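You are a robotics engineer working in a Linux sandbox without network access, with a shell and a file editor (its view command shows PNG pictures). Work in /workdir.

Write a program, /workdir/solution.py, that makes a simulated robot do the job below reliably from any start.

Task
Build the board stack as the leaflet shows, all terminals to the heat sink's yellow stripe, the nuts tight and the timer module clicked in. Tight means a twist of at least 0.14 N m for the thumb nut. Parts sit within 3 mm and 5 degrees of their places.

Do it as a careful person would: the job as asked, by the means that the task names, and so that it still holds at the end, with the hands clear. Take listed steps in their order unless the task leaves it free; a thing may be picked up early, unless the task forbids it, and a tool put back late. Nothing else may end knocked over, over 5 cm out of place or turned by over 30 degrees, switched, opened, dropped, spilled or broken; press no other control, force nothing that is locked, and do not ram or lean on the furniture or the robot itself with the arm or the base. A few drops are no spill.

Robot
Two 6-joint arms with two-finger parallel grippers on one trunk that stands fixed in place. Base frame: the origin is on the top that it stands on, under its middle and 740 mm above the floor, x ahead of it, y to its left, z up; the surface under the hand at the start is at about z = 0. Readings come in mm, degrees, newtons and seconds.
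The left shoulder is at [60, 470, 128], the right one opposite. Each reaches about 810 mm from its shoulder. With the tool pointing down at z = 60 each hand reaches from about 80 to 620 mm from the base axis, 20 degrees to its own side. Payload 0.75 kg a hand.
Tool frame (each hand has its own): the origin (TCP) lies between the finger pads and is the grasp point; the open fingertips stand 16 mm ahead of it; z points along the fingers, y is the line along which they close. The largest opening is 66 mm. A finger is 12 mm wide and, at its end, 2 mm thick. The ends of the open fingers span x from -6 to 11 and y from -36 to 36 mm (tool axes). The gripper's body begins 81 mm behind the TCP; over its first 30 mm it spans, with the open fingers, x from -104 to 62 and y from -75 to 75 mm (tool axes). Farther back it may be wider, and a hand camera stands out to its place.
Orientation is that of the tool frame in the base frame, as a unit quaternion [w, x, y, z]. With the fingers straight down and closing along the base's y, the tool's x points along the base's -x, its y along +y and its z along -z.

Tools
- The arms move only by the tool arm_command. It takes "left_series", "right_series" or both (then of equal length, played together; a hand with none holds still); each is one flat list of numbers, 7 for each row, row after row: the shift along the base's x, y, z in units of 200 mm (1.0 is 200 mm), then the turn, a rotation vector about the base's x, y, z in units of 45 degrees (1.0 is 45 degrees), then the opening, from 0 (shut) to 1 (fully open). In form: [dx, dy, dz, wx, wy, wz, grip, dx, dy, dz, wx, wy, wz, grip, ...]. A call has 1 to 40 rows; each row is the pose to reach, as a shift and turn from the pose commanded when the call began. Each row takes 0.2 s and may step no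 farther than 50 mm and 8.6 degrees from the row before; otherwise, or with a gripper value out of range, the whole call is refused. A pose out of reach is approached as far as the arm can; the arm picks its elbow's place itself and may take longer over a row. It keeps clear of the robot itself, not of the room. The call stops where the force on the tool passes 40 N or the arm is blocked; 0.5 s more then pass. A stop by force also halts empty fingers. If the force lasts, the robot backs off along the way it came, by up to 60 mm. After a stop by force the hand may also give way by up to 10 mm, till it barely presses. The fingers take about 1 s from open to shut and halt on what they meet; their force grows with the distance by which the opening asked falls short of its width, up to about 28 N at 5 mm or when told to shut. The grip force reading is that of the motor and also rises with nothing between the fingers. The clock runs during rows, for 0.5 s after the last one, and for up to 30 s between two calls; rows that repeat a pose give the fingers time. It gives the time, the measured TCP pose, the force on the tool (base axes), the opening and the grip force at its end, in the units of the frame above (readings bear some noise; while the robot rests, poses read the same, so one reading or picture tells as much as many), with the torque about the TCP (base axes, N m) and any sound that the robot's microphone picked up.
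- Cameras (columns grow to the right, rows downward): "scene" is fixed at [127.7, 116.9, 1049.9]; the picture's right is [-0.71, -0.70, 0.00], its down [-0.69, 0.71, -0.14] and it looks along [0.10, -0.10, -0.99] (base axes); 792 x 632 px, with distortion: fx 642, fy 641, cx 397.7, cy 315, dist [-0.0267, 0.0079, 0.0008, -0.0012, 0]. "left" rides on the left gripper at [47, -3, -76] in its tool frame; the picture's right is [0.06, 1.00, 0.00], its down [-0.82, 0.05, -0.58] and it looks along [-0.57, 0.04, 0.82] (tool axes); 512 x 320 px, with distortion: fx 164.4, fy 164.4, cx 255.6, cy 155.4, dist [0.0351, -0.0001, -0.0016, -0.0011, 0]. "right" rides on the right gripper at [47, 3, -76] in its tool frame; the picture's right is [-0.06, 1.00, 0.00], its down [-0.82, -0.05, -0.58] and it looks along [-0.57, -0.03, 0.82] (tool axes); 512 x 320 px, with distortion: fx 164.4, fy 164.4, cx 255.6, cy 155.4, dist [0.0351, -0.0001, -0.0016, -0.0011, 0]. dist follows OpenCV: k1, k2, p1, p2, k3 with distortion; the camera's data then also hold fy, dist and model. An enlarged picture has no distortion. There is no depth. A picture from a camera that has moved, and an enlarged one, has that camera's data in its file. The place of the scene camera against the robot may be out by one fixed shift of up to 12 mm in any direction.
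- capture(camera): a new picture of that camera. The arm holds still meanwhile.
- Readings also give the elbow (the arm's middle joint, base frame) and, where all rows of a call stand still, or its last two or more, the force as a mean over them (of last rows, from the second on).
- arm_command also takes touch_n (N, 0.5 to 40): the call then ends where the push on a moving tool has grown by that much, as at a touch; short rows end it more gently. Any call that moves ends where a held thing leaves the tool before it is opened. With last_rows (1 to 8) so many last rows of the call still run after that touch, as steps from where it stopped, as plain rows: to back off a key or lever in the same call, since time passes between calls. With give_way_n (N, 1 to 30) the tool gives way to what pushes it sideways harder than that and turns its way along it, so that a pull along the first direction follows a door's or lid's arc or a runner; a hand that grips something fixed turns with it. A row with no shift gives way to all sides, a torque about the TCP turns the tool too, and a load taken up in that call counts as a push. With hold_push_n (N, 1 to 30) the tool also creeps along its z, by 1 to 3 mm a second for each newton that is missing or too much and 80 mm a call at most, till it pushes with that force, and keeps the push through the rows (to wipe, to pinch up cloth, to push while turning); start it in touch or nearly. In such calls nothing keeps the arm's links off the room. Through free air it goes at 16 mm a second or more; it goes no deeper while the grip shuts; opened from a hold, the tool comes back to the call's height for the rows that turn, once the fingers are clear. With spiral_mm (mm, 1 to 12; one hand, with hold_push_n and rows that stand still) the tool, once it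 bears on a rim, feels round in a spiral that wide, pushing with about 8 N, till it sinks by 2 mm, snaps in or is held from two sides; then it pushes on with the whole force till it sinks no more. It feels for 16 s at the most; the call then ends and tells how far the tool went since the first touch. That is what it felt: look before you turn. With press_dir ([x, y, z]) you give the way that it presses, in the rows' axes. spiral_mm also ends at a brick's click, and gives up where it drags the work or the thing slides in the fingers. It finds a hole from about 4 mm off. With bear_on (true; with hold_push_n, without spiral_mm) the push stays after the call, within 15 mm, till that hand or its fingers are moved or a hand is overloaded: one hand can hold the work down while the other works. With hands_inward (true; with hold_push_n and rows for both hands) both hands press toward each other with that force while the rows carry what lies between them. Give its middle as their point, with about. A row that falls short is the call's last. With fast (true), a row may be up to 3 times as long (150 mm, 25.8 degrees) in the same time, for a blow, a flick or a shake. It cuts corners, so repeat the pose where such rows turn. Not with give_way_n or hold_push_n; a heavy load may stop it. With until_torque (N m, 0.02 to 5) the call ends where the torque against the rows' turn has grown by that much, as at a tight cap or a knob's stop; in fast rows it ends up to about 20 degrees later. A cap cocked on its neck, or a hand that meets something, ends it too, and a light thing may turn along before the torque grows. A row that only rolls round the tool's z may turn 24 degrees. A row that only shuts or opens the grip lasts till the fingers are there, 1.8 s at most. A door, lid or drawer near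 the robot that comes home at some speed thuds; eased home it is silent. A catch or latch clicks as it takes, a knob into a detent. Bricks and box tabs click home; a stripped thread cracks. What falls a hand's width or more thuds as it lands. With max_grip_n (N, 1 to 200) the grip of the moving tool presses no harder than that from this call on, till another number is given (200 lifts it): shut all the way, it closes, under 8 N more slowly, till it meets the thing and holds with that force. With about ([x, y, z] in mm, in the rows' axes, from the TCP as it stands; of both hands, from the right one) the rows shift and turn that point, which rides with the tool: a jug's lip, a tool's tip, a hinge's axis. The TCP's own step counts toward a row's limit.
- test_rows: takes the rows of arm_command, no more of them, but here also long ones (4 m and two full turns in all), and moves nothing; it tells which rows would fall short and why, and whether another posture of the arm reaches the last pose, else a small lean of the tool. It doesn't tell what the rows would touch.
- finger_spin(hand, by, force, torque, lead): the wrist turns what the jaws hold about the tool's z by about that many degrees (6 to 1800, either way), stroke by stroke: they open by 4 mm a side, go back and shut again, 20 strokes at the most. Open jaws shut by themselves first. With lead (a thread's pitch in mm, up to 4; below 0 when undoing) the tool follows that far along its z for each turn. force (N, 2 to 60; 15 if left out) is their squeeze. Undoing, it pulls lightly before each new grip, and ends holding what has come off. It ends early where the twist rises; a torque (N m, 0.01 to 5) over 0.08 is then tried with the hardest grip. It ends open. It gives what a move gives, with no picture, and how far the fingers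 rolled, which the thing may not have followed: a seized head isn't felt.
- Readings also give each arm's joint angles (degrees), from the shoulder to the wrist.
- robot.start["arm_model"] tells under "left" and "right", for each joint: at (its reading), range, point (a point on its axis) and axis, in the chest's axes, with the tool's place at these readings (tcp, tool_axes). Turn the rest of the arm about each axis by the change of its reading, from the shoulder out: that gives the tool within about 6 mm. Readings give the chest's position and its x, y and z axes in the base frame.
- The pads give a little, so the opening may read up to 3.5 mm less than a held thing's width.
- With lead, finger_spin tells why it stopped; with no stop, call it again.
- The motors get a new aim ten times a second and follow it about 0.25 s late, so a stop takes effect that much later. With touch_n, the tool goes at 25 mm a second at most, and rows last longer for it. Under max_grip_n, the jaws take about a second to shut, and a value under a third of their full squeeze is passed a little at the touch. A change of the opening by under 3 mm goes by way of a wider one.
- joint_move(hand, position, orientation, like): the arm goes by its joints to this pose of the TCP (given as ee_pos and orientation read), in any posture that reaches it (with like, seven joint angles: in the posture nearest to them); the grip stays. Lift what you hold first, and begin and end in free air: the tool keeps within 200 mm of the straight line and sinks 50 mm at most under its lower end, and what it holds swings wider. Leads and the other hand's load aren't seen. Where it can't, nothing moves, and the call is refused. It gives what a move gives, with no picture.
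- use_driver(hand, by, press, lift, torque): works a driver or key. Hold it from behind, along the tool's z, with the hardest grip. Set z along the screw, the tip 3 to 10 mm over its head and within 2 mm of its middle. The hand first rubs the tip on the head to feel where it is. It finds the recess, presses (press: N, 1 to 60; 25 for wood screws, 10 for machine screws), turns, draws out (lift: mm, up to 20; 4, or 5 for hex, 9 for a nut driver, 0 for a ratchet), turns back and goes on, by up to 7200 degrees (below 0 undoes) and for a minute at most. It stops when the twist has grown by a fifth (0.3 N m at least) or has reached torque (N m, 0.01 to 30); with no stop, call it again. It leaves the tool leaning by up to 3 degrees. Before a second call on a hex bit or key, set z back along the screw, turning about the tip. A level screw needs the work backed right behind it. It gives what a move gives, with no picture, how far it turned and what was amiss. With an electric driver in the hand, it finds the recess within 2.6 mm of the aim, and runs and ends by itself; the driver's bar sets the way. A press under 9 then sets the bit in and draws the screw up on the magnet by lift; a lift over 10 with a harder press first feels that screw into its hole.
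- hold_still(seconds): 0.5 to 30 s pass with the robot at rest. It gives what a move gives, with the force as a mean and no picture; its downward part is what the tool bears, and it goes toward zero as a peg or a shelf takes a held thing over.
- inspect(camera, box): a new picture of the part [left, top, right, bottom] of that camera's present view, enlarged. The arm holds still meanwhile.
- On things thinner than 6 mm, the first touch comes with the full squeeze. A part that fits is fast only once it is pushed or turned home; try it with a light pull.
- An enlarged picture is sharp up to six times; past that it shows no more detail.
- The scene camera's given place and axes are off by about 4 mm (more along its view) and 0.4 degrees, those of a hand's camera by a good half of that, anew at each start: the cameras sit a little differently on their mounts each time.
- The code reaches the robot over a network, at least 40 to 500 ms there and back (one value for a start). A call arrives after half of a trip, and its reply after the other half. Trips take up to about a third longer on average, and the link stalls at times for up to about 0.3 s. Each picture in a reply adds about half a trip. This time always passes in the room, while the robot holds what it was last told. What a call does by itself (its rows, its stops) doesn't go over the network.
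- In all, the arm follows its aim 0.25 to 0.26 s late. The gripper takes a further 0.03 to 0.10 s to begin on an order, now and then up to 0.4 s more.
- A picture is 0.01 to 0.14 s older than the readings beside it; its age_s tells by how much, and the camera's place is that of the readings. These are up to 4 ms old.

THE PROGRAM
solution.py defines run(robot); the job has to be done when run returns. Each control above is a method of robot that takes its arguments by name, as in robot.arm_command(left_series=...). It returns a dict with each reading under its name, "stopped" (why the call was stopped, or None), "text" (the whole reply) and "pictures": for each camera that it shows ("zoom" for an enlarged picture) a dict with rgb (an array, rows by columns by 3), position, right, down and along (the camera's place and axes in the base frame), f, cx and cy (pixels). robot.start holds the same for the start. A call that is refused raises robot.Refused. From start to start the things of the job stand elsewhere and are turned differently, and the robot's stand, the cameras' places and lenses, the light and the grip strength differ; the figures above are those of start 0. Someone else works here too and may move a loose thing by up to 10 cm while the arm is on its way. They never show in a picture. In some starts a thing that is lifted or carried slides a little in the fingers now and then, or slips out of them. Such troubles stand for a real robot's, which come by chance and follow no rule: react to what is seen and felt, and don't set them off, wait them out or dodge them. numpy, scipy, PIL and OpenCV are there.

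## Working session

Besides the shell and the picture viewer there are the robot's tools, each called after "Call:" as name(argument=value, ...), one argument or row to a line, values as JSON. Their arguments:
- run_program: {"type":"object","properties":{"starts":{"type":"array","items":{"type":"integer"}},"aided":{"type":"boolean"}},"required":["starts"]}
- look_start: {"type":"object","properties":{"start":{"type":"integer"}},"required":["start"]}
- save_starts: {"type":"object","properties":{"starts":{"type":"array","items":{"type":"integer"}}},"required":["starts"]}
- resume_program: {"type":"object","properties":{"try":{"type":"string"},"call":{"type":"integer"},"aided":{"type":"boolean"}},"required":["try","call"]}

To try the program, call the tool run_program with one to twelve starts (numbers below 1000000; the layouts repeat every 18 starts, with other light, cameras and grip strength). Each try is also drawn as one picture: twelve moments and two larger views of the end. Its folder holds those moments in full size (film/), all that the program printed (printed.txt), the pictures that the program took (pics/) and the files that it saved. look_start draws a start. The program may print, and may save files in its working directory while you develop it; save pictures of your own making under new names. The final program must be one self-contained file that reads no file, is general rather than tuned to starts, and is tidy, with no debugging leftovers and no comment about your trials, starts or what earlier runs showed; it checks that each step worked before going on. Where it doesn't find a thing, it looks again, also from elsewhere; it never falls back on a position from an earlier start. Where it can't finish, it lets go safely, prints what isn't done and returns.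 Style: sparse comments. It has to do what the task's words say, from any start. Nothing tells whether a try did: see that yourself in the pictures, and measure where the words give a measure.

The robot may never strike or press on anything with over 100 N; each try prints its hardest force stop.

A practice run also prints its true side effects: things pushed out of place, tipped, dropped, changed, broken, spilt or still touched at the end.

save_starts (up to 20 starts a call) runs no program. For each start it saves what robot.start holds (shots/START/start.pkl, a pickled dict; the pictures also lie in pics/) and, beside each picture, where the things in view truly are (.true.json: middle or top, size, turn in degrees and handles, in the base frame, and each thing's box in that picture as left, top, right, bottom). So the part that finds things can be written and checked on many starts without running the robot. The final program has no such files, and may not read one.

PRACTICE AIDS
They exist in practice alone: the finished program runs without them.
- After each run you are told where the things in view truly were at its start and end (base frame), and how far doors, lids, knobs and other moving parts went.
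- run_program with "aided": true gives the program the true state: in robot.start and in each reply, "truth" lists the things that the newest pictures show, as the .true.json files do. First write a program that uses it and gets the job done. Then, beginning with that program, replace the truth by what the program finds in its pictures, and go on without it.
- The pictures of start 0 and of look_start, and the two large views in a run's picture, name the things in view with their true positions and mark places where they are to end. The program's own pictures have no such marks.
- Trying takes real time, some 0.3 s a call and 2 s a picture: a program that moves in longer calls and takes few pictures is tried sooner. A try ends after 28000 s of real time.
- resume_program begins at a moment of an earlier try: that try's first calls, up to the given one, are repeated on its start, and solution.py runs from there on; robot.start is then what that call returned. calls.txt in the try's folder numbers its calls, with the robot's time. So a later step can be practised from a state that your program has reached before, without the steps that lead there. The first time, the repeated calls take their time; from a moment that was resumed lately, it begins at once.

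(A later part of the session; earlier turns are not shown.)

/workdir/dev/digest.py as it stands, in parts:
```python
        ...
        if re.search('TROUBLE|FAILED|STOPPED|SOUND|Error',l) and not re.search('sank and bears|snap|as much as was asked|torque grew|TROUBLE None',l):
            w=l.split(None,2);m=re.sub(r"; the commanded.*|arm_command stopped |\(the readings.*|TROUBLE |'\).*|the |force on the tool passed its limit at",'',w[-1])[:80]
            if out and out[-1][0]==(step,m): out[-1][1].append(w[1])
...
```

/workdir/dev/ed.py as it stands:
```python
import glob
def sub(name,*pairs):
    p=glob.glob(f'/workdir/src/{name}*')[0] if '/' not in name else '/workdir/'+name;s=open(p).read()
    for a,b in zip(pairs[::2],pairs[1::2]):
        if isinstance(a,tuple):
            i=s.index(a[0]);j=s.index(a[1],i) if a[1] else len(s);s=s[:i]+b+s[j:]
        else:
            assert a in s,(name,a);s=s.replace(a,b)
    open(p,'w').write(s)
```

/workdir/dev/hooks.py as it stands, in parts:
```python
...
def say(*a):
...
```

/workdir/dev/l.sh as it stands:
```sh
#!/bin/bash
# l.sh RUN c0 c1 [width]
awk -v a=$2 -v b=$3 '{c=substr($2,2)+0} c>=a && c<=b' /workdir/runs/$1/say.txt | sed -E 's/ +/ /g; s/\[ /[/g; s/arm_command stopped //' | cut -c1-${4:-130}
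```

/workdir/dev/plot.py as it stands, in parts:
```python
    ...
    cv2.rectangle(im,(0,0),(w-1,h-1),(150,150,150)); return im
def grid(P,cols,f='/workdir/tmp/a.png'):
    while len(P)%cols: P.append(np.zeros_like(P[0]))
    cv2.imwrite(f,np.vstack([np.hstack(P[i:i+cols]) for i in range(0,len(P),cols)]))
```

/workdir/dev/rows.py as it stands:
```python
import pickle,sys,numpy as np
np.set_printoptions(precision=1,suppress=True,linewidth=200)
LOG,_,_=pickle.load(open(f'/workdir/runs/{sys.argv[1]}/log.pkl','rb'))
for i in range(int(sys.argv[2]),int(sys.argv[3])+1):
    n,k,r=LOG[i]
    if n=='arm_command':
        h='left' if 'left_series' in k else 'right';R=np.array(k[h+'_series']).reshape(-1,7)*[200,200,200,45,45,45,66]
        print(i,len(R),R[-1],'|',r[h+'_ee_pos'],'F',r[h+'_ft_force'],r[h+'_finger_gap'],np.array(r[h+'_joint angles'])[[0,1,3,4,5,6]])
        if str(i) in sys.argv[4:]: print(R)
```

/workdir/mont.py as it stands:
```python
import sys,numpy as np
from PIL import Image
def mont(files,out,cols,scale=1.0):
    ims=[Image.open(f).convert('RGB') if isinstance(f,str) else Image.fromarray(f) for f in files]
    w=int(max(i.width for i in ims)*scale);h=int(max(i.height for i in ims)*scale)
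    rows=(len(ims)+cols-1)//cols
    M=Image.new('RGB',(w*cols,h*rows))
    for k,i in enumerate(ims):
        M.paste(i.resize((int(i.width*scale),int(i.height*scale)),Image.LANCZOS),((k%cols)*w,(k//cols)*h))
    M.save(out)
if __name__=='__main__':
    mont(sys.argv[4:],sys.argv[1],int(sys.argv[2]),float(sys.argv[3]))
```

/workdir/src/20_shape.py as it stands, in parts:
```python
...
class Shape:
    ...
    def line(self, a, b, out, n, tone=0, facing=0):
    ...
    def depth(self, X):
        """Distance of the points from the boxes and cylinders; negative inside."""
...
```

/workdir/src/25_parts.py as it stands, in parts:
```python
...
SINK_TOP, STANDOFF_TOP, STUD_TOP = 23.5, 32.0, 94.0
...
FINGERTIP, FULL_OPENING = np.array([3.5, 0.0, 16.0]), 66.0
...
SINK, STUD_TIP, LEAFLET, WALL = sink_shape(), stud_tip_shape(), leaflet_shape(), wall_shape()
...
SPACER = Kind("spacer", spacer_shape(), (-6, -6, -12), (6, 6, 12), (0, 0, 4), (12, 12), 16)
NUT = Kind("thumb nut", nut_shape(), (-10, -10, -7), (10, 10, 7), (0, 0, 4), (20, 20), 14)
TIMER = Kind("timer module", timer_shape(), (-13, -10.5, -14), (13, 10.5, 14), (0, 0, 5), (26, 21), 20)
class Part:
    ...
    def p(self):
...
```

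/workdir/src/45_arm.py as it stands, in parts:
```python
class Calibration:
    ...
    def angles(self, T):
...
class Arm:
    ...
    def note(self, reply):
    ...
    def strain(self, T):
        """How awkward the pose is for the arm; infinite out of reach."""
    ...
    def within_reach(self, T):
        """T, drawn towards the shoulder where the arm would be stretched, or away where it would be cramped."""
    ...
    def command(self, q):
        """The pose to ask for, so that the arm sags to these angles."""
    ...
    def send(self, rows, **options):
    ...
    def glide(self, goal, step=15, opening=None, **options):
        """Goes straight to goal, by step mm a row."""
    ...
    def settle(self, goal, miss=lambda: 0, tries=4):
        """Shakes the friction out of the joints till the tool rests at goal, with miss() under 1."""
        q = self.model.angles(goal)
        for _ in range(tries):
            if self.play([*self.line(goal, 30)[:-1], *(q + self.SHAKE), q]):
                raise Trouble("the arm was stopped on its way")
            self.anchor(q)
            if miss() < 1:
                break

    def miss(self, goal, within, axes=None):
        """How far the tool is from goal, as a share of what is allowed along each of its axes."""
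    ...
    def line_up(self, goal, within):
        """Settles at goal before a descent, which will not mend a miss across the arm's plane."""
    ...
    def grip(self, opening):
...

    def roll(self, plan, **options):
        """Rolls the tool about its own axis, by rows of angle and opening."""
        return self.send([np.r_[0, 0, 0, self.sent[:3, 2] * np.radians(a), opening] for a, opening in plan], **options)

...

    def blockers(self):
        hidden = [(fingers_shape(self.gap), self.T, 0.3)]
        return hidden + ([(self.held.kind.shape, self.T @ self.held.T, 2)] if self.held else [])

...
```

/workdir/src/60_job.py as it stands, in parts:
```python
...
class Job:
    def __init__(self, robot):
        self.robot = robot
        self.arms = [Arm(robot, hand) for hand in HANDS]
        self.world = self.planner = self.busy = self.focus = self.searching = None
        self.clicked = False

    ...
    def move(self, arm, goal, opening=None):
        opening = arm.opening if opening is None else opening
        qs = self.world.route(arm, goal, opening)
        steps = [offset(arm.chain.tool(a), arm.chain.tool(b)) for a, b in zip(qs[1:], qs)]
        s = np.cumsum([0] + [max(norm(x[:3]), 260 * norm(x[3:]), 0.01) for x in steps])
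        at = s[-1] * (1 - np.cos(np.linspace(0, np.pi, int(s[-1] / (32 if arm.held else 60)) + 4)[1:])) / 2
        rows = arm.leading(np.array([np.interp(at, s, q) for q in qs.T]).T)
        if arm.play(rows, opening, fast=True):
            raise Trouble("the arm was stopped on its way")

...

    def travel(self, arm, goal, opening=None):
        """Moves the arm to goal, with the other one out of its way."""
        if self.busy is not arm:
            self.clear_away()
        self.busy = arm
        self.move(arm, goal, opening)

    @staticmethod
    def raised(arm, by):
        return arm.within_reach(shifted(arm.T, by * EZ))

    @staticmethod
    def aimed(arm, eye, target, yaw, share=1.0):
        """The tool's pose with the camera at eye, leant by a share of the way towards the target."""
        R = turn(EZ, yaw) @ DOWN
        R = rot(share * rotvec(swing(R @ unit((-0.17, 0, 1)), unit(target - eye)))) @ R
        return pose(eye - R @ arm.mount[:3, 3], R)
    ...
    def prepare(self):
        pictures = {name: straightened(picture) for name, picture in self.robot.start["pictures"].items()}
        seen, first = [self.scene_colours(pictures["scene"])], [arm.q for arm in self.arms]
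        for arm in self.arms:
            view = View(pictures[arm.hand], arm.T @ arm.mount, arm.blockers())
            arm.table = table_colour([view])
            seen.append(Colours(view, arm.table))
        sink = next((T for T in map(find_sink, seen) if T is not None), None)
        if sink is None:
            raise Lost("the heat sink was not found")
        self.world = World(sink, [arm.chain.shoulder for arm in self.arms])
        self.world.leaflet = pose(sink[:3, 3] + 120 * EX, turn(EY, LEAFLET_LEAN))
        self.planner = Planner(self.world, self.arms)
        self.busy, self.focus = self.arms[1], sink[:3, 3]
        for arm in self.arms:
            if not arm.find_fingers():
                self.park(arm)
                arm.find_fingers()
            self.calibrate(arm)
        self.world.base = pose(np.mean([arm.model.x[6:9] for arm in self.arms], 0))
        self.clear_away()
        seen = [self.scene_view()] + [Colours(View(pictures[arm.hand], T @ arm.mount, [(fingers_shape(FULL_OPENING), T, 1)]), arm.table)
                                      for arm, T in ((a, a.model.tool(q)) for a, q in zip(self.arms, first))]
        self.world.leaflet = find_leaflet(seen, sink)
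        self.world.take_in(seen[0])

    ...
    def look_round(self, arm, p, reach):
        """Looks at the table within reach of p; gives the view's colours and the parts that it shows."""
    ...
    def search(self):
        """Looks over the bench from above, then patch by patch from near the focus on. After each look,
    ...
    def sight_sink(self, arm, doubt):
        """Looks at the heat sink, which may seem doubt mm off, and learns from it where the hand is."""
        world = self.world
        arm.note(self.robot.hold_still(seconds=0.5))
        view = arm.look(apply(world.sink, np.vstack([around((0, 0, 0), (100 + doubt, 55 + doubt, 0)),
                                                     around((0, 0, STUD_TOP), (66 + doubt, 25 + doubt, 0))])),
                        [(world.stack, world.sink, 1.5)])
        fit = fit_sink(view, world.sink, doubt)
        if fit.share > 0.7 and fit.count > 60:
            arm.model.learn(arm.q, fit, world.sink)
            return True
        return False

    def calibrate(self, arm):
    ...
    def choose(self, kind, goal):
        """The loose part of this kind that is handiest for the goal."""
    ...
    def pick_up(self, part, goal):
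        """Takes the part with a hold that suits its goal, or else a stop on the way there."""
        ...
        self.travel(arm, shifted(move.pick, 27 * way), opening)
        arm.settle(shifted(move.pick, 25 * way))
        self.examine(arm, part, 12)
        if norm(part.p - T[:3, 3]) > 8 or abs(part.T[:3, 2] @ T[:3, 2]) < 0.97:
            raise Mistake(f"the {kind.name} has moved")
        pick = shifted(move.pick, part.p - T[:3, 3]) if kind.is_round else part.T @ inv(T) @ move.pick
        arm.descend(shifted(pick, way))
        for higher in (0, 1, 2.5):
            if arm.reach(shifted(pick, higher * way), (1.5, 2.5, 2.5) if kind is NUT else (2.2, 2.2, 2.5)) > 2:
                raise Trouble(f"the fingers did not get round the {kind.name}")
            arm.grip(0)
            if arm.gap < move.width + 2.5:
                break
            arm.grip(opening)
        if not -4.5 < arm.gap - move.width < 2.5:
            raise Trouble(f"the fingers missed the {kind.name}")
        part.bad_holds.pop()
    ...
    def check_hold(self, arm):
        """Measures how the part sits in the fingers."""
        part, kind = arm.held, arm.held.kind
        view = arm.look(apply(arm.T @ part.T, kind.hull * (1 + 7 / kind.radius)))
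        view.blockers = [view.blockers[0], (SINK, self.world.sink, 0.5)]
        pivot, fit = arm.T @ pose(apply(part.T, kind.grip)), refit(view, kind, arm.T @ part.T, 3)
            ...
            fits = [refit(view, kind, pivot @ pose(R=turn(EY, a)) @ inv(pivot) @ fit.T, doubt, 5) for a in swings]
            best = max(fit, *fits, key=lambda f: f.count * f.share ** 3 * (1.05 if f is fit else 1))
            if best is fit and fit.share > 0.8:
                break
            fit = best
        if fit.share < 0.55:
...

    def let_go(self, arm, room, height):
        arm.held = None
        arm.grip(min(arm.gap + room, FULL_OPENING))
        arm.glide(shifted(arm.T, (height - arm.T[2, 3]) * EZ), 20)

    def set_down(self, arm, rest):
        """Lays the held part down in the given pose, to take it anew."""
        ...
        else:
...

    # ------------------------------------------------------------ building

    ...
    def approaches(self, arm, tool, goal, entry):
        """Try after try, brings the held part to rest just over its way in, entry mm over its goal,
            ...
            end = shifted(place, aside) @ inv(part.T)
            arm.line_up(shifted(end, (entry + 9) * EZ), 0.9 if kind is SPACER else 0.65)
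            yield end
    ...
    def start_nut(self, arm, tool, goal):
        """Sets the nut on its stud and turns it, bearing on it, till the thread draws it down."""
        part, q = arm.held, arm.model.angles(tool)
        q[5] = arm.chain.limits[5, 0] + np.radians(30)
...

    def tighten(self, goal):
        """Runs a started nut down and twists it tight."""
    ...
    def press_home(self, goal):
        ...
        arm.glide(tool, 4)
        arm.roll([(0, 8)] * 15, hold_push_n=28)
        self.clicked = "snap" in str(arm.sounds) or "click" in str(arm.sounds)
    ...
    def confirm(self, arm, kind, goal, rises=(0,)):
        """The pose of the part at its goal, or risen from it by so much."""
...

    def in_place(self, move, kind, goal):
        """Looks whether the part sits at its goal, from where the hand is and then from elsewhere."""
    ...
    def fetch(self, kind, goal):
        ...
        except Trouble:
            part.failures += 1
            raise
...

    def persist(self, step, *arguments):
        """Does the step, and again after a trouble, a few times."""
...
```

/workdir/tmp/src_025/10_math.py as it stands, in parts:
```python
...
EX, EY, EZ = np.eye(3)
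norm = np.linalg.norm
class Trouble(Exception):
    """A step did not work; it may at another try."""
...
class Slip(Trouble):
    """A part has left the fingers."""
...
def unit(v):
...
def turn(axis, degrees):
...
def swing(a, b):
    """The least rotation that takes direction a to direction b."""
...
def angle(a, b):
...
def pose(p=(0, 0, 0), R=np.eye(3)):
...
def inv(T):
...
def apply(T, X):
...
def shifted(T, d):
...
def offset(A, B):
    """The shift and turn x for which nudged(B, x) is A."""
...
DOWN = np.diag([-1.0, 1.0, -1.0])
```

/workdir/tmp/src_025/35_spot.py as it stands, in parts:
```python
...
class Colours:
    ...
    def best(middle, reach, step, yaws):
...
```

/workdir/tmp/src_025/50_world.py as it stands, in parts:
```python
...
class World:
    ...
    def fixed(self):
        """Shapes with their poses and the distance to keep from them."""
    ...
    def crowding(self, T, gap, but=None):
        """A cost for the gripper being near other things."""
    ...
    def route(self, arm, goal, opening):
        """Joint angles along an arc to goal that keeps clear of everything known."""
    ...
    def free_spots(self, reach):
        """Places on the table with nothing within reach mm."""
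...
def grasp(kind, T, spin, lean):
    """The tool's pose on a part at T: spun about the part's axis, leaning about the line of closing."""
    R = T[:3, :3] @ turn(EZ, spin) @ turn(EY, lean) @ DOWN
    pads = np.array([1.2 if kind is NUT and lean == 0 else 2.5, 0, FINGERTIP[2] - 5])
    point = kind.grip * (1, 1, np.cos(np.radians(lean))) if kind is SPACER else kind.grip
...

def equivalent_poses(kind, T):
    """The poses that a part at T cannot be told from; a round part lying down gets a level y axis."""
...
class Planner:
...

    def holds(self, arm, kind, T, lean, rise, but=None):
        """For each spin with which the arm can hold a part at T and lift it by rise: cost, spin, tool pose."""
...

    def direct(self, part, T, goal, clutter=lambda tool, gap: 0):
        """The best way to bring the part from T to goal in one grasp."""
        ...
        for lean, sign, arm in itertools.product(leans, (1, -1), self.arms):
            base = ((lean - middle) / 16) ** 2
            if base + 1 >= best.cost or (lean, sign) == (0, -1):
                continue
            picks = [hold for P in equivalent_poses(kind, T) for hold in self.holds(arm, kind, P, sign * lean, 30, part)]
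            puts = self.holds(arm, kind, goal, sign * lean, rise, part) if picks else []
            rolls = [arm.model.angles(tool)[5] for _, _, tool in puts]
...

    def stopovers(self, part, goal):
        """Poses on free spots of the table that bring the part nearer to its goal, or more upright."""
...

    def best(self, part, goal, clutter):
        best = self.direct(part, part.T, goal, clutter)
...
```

```bash
cd /workdir; dev/l.sh 025_start19 264 272 150; python3 dev/rows.py 025_start19 265 271; dev/l.sh 025_start33 597 603 150; python3 dev/rows.py 025_start33 599 603; python3 dev/rows.py 025_start18 281 285; dev/l.sh 025_start35 384 393 150
```

```text
 437.2 c264 move left [334. -43. 50.] [-1.17 4.08 -5.27 -0.51 0.04 0.26]
 439.6 c265 settle [-0.5 0.2 0.7 -0.9 -0.2 -0.1] elbow 28
 439.6 c266 saw thu[334. -45.]
 439.6 c266 examined [333.7 -44.6 8.1] yaw -0.0 tilt 0.0 1.00/104 TRUTH thumb nut [340.0, -41.0, 7.0] yaw -38.0 tilt 0
 441.5 c267 glide [0.5 -0.3 4.9 -0.2 -0.2 -0. ] F [5.1, -4.0, 16.9] gap 33.80
 451.5 c271 settle [3.3 2.2 -1.8 0.1 -0.3 0.2] elbow 29
 451.5 c271 TROUBLE Trouble('the fingers did not get round the thumb nut') 
 452.6 c272 grip 45.80 -> 45.80 0.00
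265 9 [ 1.6  0.2  4.6 -0.7 -0.2 -0.1 34. ] | [335.9, -42.7, 50.4] F [-4.5, 10.9, -2.1] 33.8 [ 60.8  52.6  40.    2.8  85.2 121.8]
267 5 [ -1.3  -0.1 -33.3   1.8   0.5   0.3  34. ] | [336.9, -43.3, 31.1] F [5.1, -4.0, 16.9] 33.8 [ 60.8  54.3  40.3   2.5  83.8 122. ]
268 9 [ 2.2 -0.8  8.  -0.9 -0.3 -0.1 34. ] | [338.4, -43.1, 30.9] F [-5.3, 10.0, 1.8] 33.8 [ 60.6  54.1  40.7   2.7  83.1 122. ]
269 9 [-1.  -0.  -2.9  0.3  0.1 -0.  34. ] | [339.8, -41.9, 25.4] F [0.1, 1.0, 1.8] 33.8 [ 60.5  54.8  40.4   2.3  83.3 121.9]
270 9 [-1.2 -0.4 -0.1 -0.   0.1 -0.  34. ] | [339.8, -41.5, 23.3] F [7.7, -8.0, 9.8] 33.8 [ 60.5  54.7  41.1   2.4  82.7 121.7]
271 9 [-0.9 -0.4  0.5  0.   0.  -0.  34. ] | [339.8, -40.9, 23.3] F [10.0, -8.8, 10.8] 33.8 [ 60.5  54.6  41.2   2.3  82.8 121.9]
1146.8 c597 settle [-1.3 0.1 -8. 1. 0.4 0.2] elbow 93
1146.8 c598 saw thu[426. -288.]
1146.8 c598 examined [426.1 -287.9 7.2] yaw -15.0 tilt 2.5 0.93/97 TRUTH thumb nut [430.0, -285.0, 7.0] yaw 15.0 tilt 0
1148.4 c599 glide [-0.3 1.3 -5.9 0.9 -0. 0.1] F [0.2, 0.6, 2.9] gap 33.30
1158.4 c603 settle [-1.1 0.4 -5.4 0.6 0.2 0.1] elbow 94
1158.4 c603 TROUBLE Trouble('the fingers did not get round the thumb nut') 
599 3 [ -2.2  -0.8 -29.3  -0.7   0.6  -0.   34. ] | [429.3, -282.0, 17.1] F [0.2, 0.6, 2.9] 33.3 [ 26.2  19.9 105.5   2.1  51.2 -67.9]
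600 9 [ 2.4  0.8  5.   0.6 -0.6  0.  34. ] | [429.2, -282.5, 17.1] F [-1.0, -1.1, 0.4] 33.4 [ 26.1  19.8 105.6   2.   51.2 -67.9]
601 9 [ 0.  -0.1  0.6 -0.1 -0.  -0.  34. ] | [428.3, -283.3, 16.7] F [-2.1, -1.3, 0.1] 33.7 [ 26.2  19.8 105.7   1.9  51.4 -67.8]
602 9 [ 0.1 -0.   0.6 -0.1 -0.  -0.  34. ] | [428.7, -283.2, 16.5] F [-2.4, -0.3, 2.3] 33.8 [ 26.2  19.9 105.6   1.9  51.5 -67.7]
603 9 [ 0.1 -0.   0.6 -0.1 -0.  -0.  34. ] | [428.5, -282.9, 16.6] F [-0.8, -0.2, 0.4] 33.6 [ 26.2  19.8 105.6   1.8  51.5 -67.5]
281 4 [ -3.2  -0.3 -26.4   0.3   0.4  -0.2  34. ] | [255.1, 84.6, 27.2] F [0.5, 0.2, 6.0] 34.1 [ 62.2  23.5  97.1   2.3  59.7 -42.5]
282 9 [ 3.8 -1.2  5.  -0.6 -0.6  0.2 34. ] | [256.0, 84.6, 26.4] F [-0.7, 1.4, 2.9] 34.1 [ 62.3  23.4  97.5   2.   58.9 -42.4]
283 9 [-0.1  0.8 -1.1  0.1  0.1  0.1 34. ] | [255.9, 84.7, 26.3] F [0.5, -3.0, 5.9] 34.1 [ 62.3  23.3  97.6   2.   58.7 -42.4]
284 9 [-0.   0.5 -0.8  0.1  0.1  0.1 34. ] | [255.4, 85.6, 26.6] F [-2.5, 2.8, 5.2] 34.1 [ 62.2  23.3  97.5   2.1  59.1 -42.4]
285 9 [ 0.1  0.2 -0.7  0.1  0.   0.  34. ] | [255.8, 85.7, 26.6] F [-2.0, 2.3, 3.8] 34.1 [ 62.2  23.3  97.5   1.9  59.2 -42.3]
 760.2 c384 move left [196. 139. 49.] [0.35 0.9 0.06 0.1 0.03 -0.05]
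 762.9 c385 settle [0.1 -0.2 -2. 0.1 -0.1 -0.1] elbow 102
 762.9 c386 saw thu[196. 138.]
 762.9 c386 examined [195.7 137.2 7.4] yaw 89.5 tilt 0.2 1.00/104 TRUTH thumb nut [199.0, 143.0, 7.0] yaw 14.0 tilt 0
 765.1 c387 glide [-0.4 1. -1.5 -0. 0.1 0.1] F [-0.3, 0.4, 1.7] gap 33.70
 766.5 c388 grip 0.00 -> 18.60 33.60
 768.4 c389 glide [1. -1.5 -3. 0.6 0.1 -0.2] F [-0.5, 0.3, -4.6] gap 18.60
 771.0 c390 move left [331. 49. 158.] [0.25 2.49 0.84 0.09 -0.26 0.15]
 771.0 c391 held [3.5 0.02 15.08] tilt 0.35 0.99/93 0.98/93 0.97/90
 771.0 c392 pinpoint [0.6 -0.03 -0. 0. 0. 0. ]
 775.0 c393 settle [0.4 -0.8 3. -0.1 -0.3 -0.2] elbow 53
 775.0 c393 TROUBLE Trouble('the thumb nut sits askew in the fingers') 
```

```bash
cd /workdir; for r in 18 19 24 32; do grep -B3 "sank" runs/025_start$r/say.txt | grep -v "^--" | sed -E 's/ +/ /g; s/\[ /[/g; s/STOPPED arm_command stopped in row//; s/; the commanded.*//; s/it sank and bears again, or is held from two sides/SEEK/; s/the force on the tool changed by as much as was asked/TOUCH/' | cut -d' ' -f3- | cut -c1-90; echo; done
```

```text
c40 held [2.16 1.21 24.12] tilt 0.30 0.96/161 0.48/79 0.96/159
c43 settle [0.4 0.2 1.1 -0.1 -0.2 -0. ] elbow 60
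c44 glide [1.2 -0.8 6.5 -0.5 -0.3 -0.1] F [2.0, -0.8, 15.2] gap 51.00
c45  5 (left hand): SEEK
c127 held [-0.92 -0.01 14.4 ] tilt 19.95 0.81/48 0.67/38 0.68/38
c128 settle [0.3 0.5 -0.2 0.4 -0. -0. ] elbow 53
c129 glide [1. 0.9 5. 0.6 -0.5 0.1] F [0.8, 2.0, 10.7] gap 10.60
c130  5 (right hand): SEEK
c131  5 (right hand): SEEK
c157 glide [-0.3 -0.8 2. -0.4 -0.2 0.1] F [0.3, -1.4, 1.2] gap 49.60
c158  2 (left hand): TOUCH
c158 glide [-1. -0. 26.9 -0.3 -0.1 0.1] F [-4.0, 4.3, -2.6] gap 49.60
c159  5 (left hand): SEEK
c244 pinpoint [-0.48 0.6 -0. 0. 0. 0. ]
c248 settle [-4.1 2.4 -4.1 -0.1 0.5 0.1] elbow 52
c249 glide [-2.3 3.8 7.2 0.9 -0.3 0.2] F [1.2, 4.2, 13.9] gap 10.30
c250  5 (right hand): SEEK
c267 held [3.34 2.85 17.91] tilt 0.18 0.91/210 0.91/210 0.84/190
c268 settle [0.6 -1.3 2.1 -0.4 -0.5 -0.3] elbow 61
c269 glide [0.7 -0.9 7. -0.9 -0.3 -0. ] F [0.0, 0.8, 9.7] gap 48.20
c270  5 (left hand): SEEK
pinpoint [-0.84 0.37 -0.09 -0.44 0.13 -0.68]
settle [0.3 -0.4 -1.8 0.3 0.1 0.5] elbow 57
glide [-0.5 -0.9 2.7 -0.5 0.2 0.3] F [1.8, -4.4, 8.4] gap 19.80
 5 (left hand): SEEK

c40 held [3.5 -1.24 19.86] tilt 0.40 0.83/132 0.83/132 0.59/89
c41 settle [-0.1 0.9 3.7 -0.5 -0.1 -0. ] elbow 66
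c42 glide [0.7 -1. 6.1 -0.6 -0.2 -0.1] F [-2.0, 4.5, 8.9] gap 51.10
c43  5 (left hand): SEEK
c155 glide [0.1 -0.1 0.2 -0.2 -0.1 0. ] F [0.1, 1.8, -0.1] gap 49.70
c156  2 (left hand): TOUCH
c156 glide [0. 0.6 25.7 -0.3 -0.1 0. ] F [-3.1, 5.5, -1.5] gap 49.70
c157  5 (left hand): SEEK
c172 held [1.92 0.07 13.6 ] tilt 10.04 0.76/42 0.68/38 0.76/42
c173 settle [-1. 0.7 0.1 -0. 0.1 0. ] elbow 87
c174 glide [1.2 -1.1 4.8 -0.5 -0.3 -0.4] F [-2.4, 2.0, 11.1] gap 11.20
c175  5 (left hand): SEEK
c176  5 (left hand): SEEK
c252 held [3.16 2.79 18.03] tilt 0.13 0.87/196 0.84/193 0.64/142
c254 settle [1.1 -1.3 2. -0.4 -0.2 0.1] elbow 64
c255 glide [0.1 -1.4 6.4 -0.6 -0.3 -0.2] F [3.1, -3.2, 14.6] gap 48.00
c256  5 (left hand): SEEK
pinpoint [0.21 -0.49 -0.67 0.33 0.37 -0.53]
settle [-0.5 0.9 -0.7 0. 0. 0.5] elbow 61
glide [0.3 -0.8 3.8 -0.2 -0.2 0.2] F [1.4, -0.1, 9.3] gap 19.80
 5 (left hand): SEEK

c42 glide [0.4 -1.3 1.2 -0.2 -0.1 -0.1] F [-1.3, 0.9, 0.9] gap 50.90
c43  2 (left hand): TOUCH
c43 glide [-0.3 -0.2 52.2 0.2 -0. -0. ] F [-3.8, 3.5, -2.7] gap 50.90
c44  5 (left hand): SEEK
c103 held [2.05 -0.03 13.04] tilt 20.88 0.91/52 0.92/46 0.78/45
c104 settle [-0.3 0.5 -0.1 0.2 0. -0. ] elbow 49
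c105 glide [1.5 -0.1 5.5 0.9 -0.6 -0.1] F [-1.3, -4.6, 11.0] gap 10.40
c106  5 (right hand): SEEK
c122 held [-0.39 -0. 14.84] tilt 24.27 0.86/51 0.89/55 0.61/35
c123 settle [-0.4 -0.1 -8.1 -0.7 0.3 0.1] elbow 62
c124 glide [0.7 1.2 6.8 0.6 -0. 0.1] F [2.8, 3.9, 7.6] gap 10.80
c125  5 (right hand): SEEK
c126  5 (right hand): SEEK
c129 pinpoint [0. 0. 0. 0. 0. 0.]
c131 settle [0.6 0.5 2.8 0.4 -0.4 -0.1] elbow 67
c132 glide [0.5 -1.4 6.4 0.8 -0.1 -0. ] F [0.6, -0.9, 8.2] gap 10.80
c133  5 (right hand): SEEK
c134  5 (right hand): SEEK
c158 glide [0.3 -0.7 2.7 -0. -0. -0. ] F [0.1, -0.1, 1.4] gap 49.40
c159  3 (left hand): TOUCH
c159 glide [-0.3 0.5 28.6 0.3 -0. 0. ] F [-4.3, 5.1, -2.5] gap 49.40
c160  5 (left hand): SEEK
c246 held [1.95 -0.07 10.79] tilt 23.86 0.90/56 0.94/60 0.76/45
c247 settle [-0.4 -0.5 -7.5 -0.8 0.5 0.1] elbow 62
c248 glide [0.2 -1.2 5.3 0.4 -0.1 -0.2] F [1.6, -0.1, 9.1] gap 11.30
c249  5 (right hand): SEEK
pinpoint [0. 0. 0. 0. 0. 0.]
settle [0.2 -1.6 -0.5 -0.2 0.1 -0.2] elbow 42
glide [-1.3 0.8 4.1 0.6 -0.1 0.2] F [1.7, 2.7, 5.4] gap 19.80
 5 (right hand): SEEK

c40 held [1.31 2.02 18.56] tilt 0.20 0.90/140 0.90/139 0.70/114
c41 settle [0.4 -1.2 3.4 -0.5 -0.4 -0. ] elbow 76
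c42 glide [-0. -1.6 6.7 -0.6 -0.3 -0.2] F [-0.4, -0.1, 19.9] gap 51.50
c43  5 (left hand): SEEK
c44  5 (left hand): SEEK
c183 held [3.45 1.08 13.32] tilt 29.88 0.74/45 0.66/40 0.70/43 0.74/45 0.38/21 0.54/33 0.3
c185 settle [0.4 -0. 1.3 -0.3 0.1 0.3] elbow 114
c186 glide [1.2 -1.1 5.3 -0.6 -0.4 0.2] F [-3.0, 3.9, 12.4] gap 10.80
c187  5 (left hand): SEEK
c206 held [3.83 -0.02 17.31] tilt 10.48 0.84/46 0.69/41 0.84/46
c207 settle [0.3 0.6 -1.4 0.2 -0.3 -0.1] elbow 50
c208 glide [0.6 1.6 6.5 0.8 -0.3 0.1] F [1.1, 3.5, 13.9] gap 10.80
c209  5 (right hand): SEEK
c210  5 (right hand): SEEK
c484 pinpoint [-1.3 -0.83 -0.65 -0.1 0.23 -0.09]
settle [-0.5 1.2 -1.4 0.1 0.1 0.2] elbow 75
glide [0.8 0.1 3.5 -0.2 -0.5 -0. ] F [0.0, 0.8, 5.7] gap 19.90
 5 (left hand): SEEK
```

```bash
cd /workdir; cat dev/plot.py; cat > tmp/t.py <<'E'
import sys,re; sys.path.insert(0,'dev')
from tools import *
ims=[]
for r in (18,19,24,25,26,29,32,33,35):
    L=open(f'runs/025_start{r}/say.txt').read().split('\n');im=np.full((110,1280,3),255,np.uint8);x=20;hand='left'
    for g in (-5,0,5): cv2.line(im,(0,55-5*g),(1280,55-5*g),(190,190,190))
    for l in L:
        if ' move ' in l: hand=l.split(' move ')[1].split()[0]; x+=2
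        if 'STOPPED' in l: cv2.line(im,(x,0),(x,12),(0,160,0) if 'torque' in l else (0,0,0))
        if ' settle ' in l:
            v=[float(a) for a in l.split('[')[1].split(']')[0].split()];x+=6
            cv2.circle(im,(x,int(55-5*v[2])),2,(255,0,0) if hand=='left' else (0,0,255),-1)
    cv2.putText(im,str(r),(0,100),0,.5,(0,0,0));ims.append(im)
mont(ims,'tmp/a.png',1,1)
E
python3 tmp/t.py
```

```text
import numpy as np, cv2
COL=[(200,60,0),(0,120,255),(0,160,0),(0,0,220),(160,0,160),(90,90,90)]
def panel(series,w=560,h=140,title='',xs=None):
    im=np.full((h,w,3),255,np.uint8)
    lo=min(np.min(s) for s in series);hi=max(np.max(s) for s in series)+1e-9
    for k,s in enumerate(series):
        x=np.arange(len(s)) if xs is None else np.asarray(xs)
        P=np.c_[45+(x-x.min())/(np.ptp(x)+1e-9)*(w-50),h-6-(np.asarray(s)-lo)/(hi-lo)*(h-12)].astype(np.int32)
        if xs is None: cv2.polylines(im,[P],False,COL[k%6],1,cv2.LINE_AA)
        for p in P: cv2.circle(im,tuple(int(v) for v in p),1 if xs is None else 2,COL[k%6],-1)
    if lo<0<hi:
        y=int(h-6+lo/(hi-lo)*(h-12)); cv2.line(im,(45,y),(w,y),(200,200,200))
    for t,y in((f'{hi:.2f}',12),(f'{lo:.2f}',h-4),(title,h//2)): cv2.putText(im,t,(0,y),0,0.38,(0,0,0))
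    cv2.rectangle(im,(0,0),(w-1,h-1),(150,150,150)); return im
def grid(P,cols,f='/workdir/tmp/a.png'):
    while len(P)%cols: P.append(np.zeros_like(P[0]))
    cv2.imwrite(f,np.vstack([np.hstack(P[i:i+cols]) for i in range(0,len(P),cols)]))
```

View /workdir/tmp/a.png

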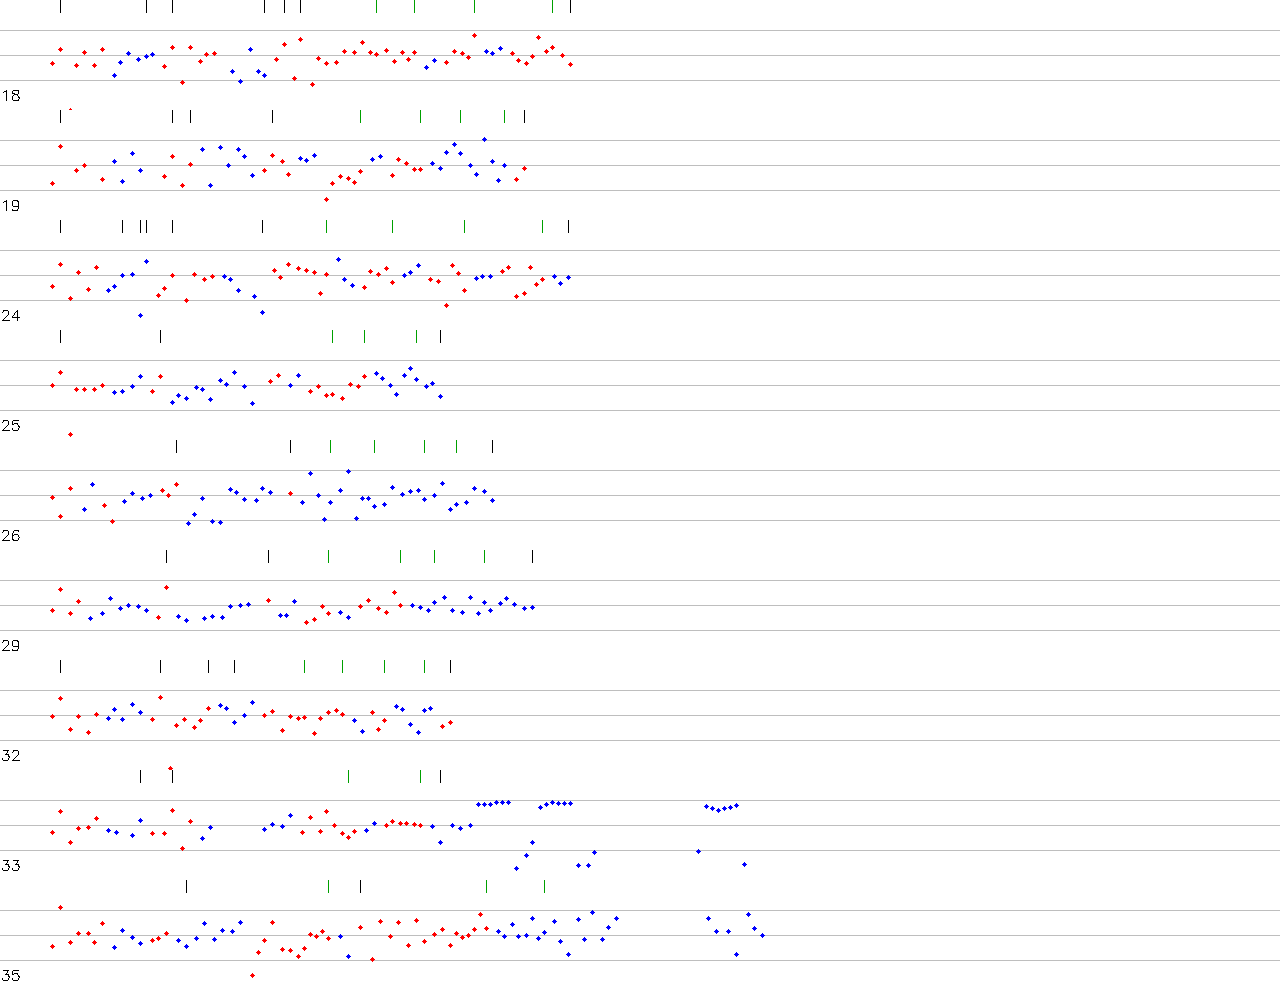

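```bash
cd /workdir; python3 - <<'E'
import sys; sys.path.insert(0,'dev')
from ed import sub
sub('45', """            if miss() < 1:
                break
""", """            if miss() < 1:
                break
            self.unsure += 0.1
""",
("    def roll(self, plan, **options):", "    def blockers(self):"),
'''    def bear_down(self, push, rows, **options):
        self.send([np.r_[np.zeros(6), self.opening]] * rows, hold_push_n=push, **options)

    def seek(self, push, width):
        """Bears down and feels round for the way in, then pushes on till the part sinks no more."""
        self.bear_down(push, 5, spiral_mm=width, press_dir=[0, 0, -1])

    def spin(self, by):
        """Turns the held part about the line from the wrist through it."""
        hand = self.chain.length[2] * self.sent[:3, 2]
        axis = unit(hand + self.sent[:3, :3] @ apply(self.model.tip, self.held.p))
        self.send([np.r_[turn(axis, a) @ hand - hand, axis * np.radians(a), self.opening]
                   for a in np.linspace(0, by, int(abs(by) / 20) + 2)[1:]], fast=True)

    def wait(self, seconds):
        self.note(self.robot.hold_still(seconds=seconds))

    def bend(self):
        """Gets a straight elbow bent the right way, which rows cannot be relied on to do."""
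        goal = self.command(self.model.angles(self.within_reach(shifted(self.T, 10 * EZ))))
        like = np.add(self.reply[self.hand + "_joint angles"], (0, -18, 0, 35, 0, -17, 0))
        self.note(self.robot.joint_move(hand=self.hand, position=goal[:3, 3].tolist(), like=like.tolist(),
                                        orientation=np.roll(Rotation.from_matrix(goal[:3, :3]).as_quat(), 1).tolist()))
        self.sent, self.unsure = goal, 0.6

''')
sub('50', "np.array([1.2 if kind is NUT and lean == 0 else 2.5, 0, FINGERTIP[2] - 5])", "FINGERTIP - (0.8, 0, 5)",
("    def holds(self, arm, kind", "    def direct(self"),
'''    def awkwardness(self, arm, tool, rise, gap, but=None):
        """A cost for working with the tool at this pose, and so far above it."""
        high = shifted(tool, rise * EZ)
        cost = max(arm.strain(tool), arm.strain(high))
        if cost < np.inf:
            cost += self.world.crowding(tool, gap, but) + self.world.crowding(high, gap, but) / 2
        return cost

    def holds(self, arm, part, T, lean, rise):
        """For each spin with which the arm can hold the part at T and lift it by rise: cost, spin, tool pose."""
        kind, found = part.kind, []
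        gap = min(kind.widths[1] + kind.room, FULL_OPENING)
        for spin in kind.spins:
            tool = grasp(kind, T, spin, lean)
            if tool[2, 2] < -0.4 and abs(tool[2, 1]) < (0.2 if kind.is_round else 0.5):
                found.append((self.awkwardness(arm, tool, rise, gap, part), spin, tool))
        return [hold for hold in found if hold[0] < np.inf]

''',
"""            base = ((lean - middle) / 16) ** 2
""", """            base = ((lean - middle) / 16) ** 2
            if kind is SPACER:  # seen end on, its tilt in the fingers cannot be measured
                base += (max(22 - angle(turn(EY, sign * lean) @ DOWN @ (arm.mount[:3, 3] - FINGERTIP), EZ), 0) / 6) ** 2
""",
"self.holds(arm, kind, P, sign * lean, 30, part)", "self.holds(arm, part, P, sign * lean, 30)",
"self.holds(arm, kind, goal, sign * lean, rise, part)", "self.holds(arm, part, goal, sign * lean, rise)",
("    def stopovers(self, part, goal):", "    def best(self, part"),
'''    def handy_spots(self, kind, giver, taker):
        """A few free spots where one arm can lay a part down and the other, or the same, can take it."""
        spots = self.world.free_spots(kind.radius + 24)
        there, back = (norm((spots - arm.chain.shoulder)[:, :2], axis=1) for arm in (giver, taker))
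        cost = (np.maximum(there - 480, 0) / 70) ** 2 + (np.maximum(np.abs(back - 410) - 50, 0) / 40) ** 2
        for shape, T, _ in self.world.fixed():
            cost += (np.maximum(110 - shape.depth(apply(inv(T), spots + 20 * EZ)), 0) / 50) ** 2
        for _ in range(3):
            if np.isfinite(cost).any():
                spot = spots[cost.argmin()]
                cost[norm(spots - spot, axis=1) < 70] = np.inf
                yield spot

    def stopovers(self, part, goal):
        """Poses on the table that bring the part nearer to its goal, or more upright."""
        kind = part.kind
        if part.T[2, 2] < -0.7 and kind is not SPACER:
            R, yaws = turn(EY, 90), range(0, 360, 30)
        else:
            R, yaws = np.eye(3), [0] if kind.is_round else range(0, 360, 45)
        giver, taker = (min(self.arms, key=lambda arm: norm(arm.chain.shoulder - p)) for p in (part.p, goal[:3, 3]))
        return [at_rest(kind, pose(spot, turn(EZ, yaw) @ R)) for spot in self.handy_spots(kind, giver, taker) for yaw in yaws]

    def refuge(self, arm):
        """The handiest pose in which to lay the held part down again."""
        part = arm.held
        rests = [at_rest(part.kind, pose(spot, turn(EZ, yaw) @ (arm.T @ part.T)[:3, :3]))
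                 for spot in self.handy_spots(part.kind, arm, arm) for yaw in range(0, 360, 30)]
        return min([part.home, *rests], key=lambda T: self.awkwardness(arm, T @ inv(part.T), 30, arm.gap + 14)
                   + 0.4 * abs(arm.model.angles(T @ inv(part.T))[5] - arm.q[5]) + 3 * (T is part.home))

''',
"def equivalent_poses(kind, T):", '''def at_rest(kind, T):
    """The pose nearest to T in which a part rests on the table."""
    R = T[:3, :3]
    if kind.is_round and abs(R[2, 2]) < 0.7:
        R = swing(R[:, 2], unit(R[:, 2] * (1, 1, 0))) @ R
    else:
        up = R[:, 2 if kind.is_board else np.abs(R[2]).argmax()]
        R = swing(up * np.sign(up[2]), EZ) @ R
    return pose((*T[:2, 3], -(kind.hull @ R[2]).min()), R)


def equivalent_poses(kind, T):''')
sub('60', ("    @staticmethod\n    def on_table", "    # ------------------------------------------------------------ building"), "",
"self.focus = self.searching = None", "self.focus = self.searching = self.last_try = None",
"""        qs = self.world.route(arm, goal, opening)
""", """        if arm.q[2] < np.radians(14):
            arm.bend()
        qs = self.world.route(arm, goal, opening)
""",
"int(s[-1] / (32 if arm.held else 60)) + 4)", "min(int(s[-1] / (32 if arm.held else 60)) + 4, 36))",
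"""            self.calibrate(arm)
""", """            self.persist(self.calibrate, arm)
""",
"arm.note(self.robot.hold_still(seconds=0.5))", "arm.wait(0.5)",
"(1.5, 2.5, 2.5) if kind is NUT else (2.2, 2.2, 2.5)", "(2.2, 2.2, 2.5)",
"(1.05 if f is fit else 1)", "(1.12 if f is fit else 1)",
"""            arm.line_up(shifted(end, (entry + 9) * EZ)""", """            planned, needed = (self.planner.awkwardness(arm, T, entry + 8, arm.gap + 12) for T in (tool, end))
            if needed > planned + 10 or kind is NUT and (abs(part.p[0] - 3) > 3.2 or angle(part.T[:3, 2], -EZ) > 6):
                raise Trouble(f"the {kind.name} sits askew in the fingers")
            arm.line_up(shifted(end, (entry + 9) * EZ)""",
("        part, q = arm.held, arm.model.angles(tool)", "    def tighten(self"),
'''        def depth():
            self.check_hold(arm)
            x, y, z = offset(arm.T @ arm.held.T, goal)[:3]
            if z > entry + 4:
                raise Trouble("something is on the stud")
            return entry - z if np.hypot(x, y) < 4.5 else 0

        q, entry = arm.model.angles(tool), STUD_TOP + NUT.foot - goal[2, 3]
        q[5] = arm.chain.limits[5, 0] + np.radians(25)
        for attempt, end in enumerate(self.approaches(arm, arm.model.tool(q), goal, entry)):
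            arm.glide(shifted(end, (entry - 3.5) * EZ), 4)
            if depth() > 0.4 or attempt > 1:
                arm.spin(310)
                if depth() > 0.75:
                    return
                arm.spin(-320)

''',
"arm.roll([(0, 8)] * 15, hold_push_n=28)", "arm.bear_down(28, 15)",
"""        arm.grip(min(arm.gap + room, FULL_OPENING))
""", """        if arm.gap > 2:  # fingers shut on nothing would sweep things aside as they open
            arm.grip(min(arm.gap + room, FULL_OPENING))
""",
("    def in_place(self, move", "    def persist(self"),
'''    def in_place(self, kind, goal):
        """Looks whether the last try left the part at its goal, from where the hand is and from elsewhere."""
        arm, put, self.last_try = self.last_try.arm, self.last_try.put, None
        poses = [arm.within_reach(pose((*put[:2, 3], STUD_TOP + height), turn(EZ, roll) @ put[:3, :3]))
                 for height, roll in ((50, 0), (80, 70), (80, -70))]
        for T in [None] * int(norm((arm.T - poses[0])[:3, 3]) < 35) + [T for T in poses if arm.strain(T) < np.inf]:
            with contextlib.suppress(Trouble):
                if T is not None:
                    self.travel(arm, T, FULL_OPENING)
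                self.confirm(arm, kind, goal, {NUT: (6,), TIMER: (0, 3)}.get(kind, (0,)))
                return True
        return False

    def fetch(self, kind, goal):
        """Gets a loose part of this kind to the goal."""
        if self.last_try and self.in_place(kind, goal):
            return
        part = self.choose(kind, goal)
        part.tries += 1
        for _ in range(4):
            move = self.pick_up(part, goal)
            if not move.stopover:
                break
            self.set_down(move.arm, at_rest(kind, move.put @ part.T))
        else:
            raise Trouble(f"the {kind.name} cannot be brought to its place")
        self.last_try = move
        {NUT: self.start_nut, TIMER: self.plug_in}.get(kind, self.stack_up)(move.arm, move.put, goal)
        self.let_go(move.arm, 12, max(STUD_TOP, move.arm.T[2, 3]) + 34)
        if not self.in_place(kind, goal):
            raise Slip(f"the {kind.name} is not in its place")

    def recover(self, trouble):
        """Frees the hand and lifts it; after a slip, looks where the part has gone."""
        arm = self.busy
        if arm is None or isinstance(trouble, Mistake):
            return
        arm.wait(1)
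        over_stack = SINK.depth(apply(inv(self.world.sink), [arm.T[:3, 3] * (1, 1, 0)]))[0] <= 0
        height = max(arm.T[2, 3] + 10, STUD_TOP + 45 if over_stack else 70)
        if arm.held:
            arm.glide(shifted(arm.T, (height - arm.T[2, 3]) * EZ))
            self.set_down(arm, self.planner.refuge(arm))
        elif arm.T[2, 3] < 190:
            self.let_go(arm, 12, height)
        if isinstance(trouble, Slip):
            self.focus, self.searching = arm.T[:3, 3] * (1, 1, 0), self.search()
            self.move(arm, self.raised(arm, 200 - arm.T[2, 3]), FULL_OPENING)
            self.look_round(arm, self.focus, 170)

''', "part.failures", "part.tries") if False else None
E
python3 - <<'E'
print(open('/workdir/src/60_job.py').read().count('last_try'))
E
```

```text
0
```

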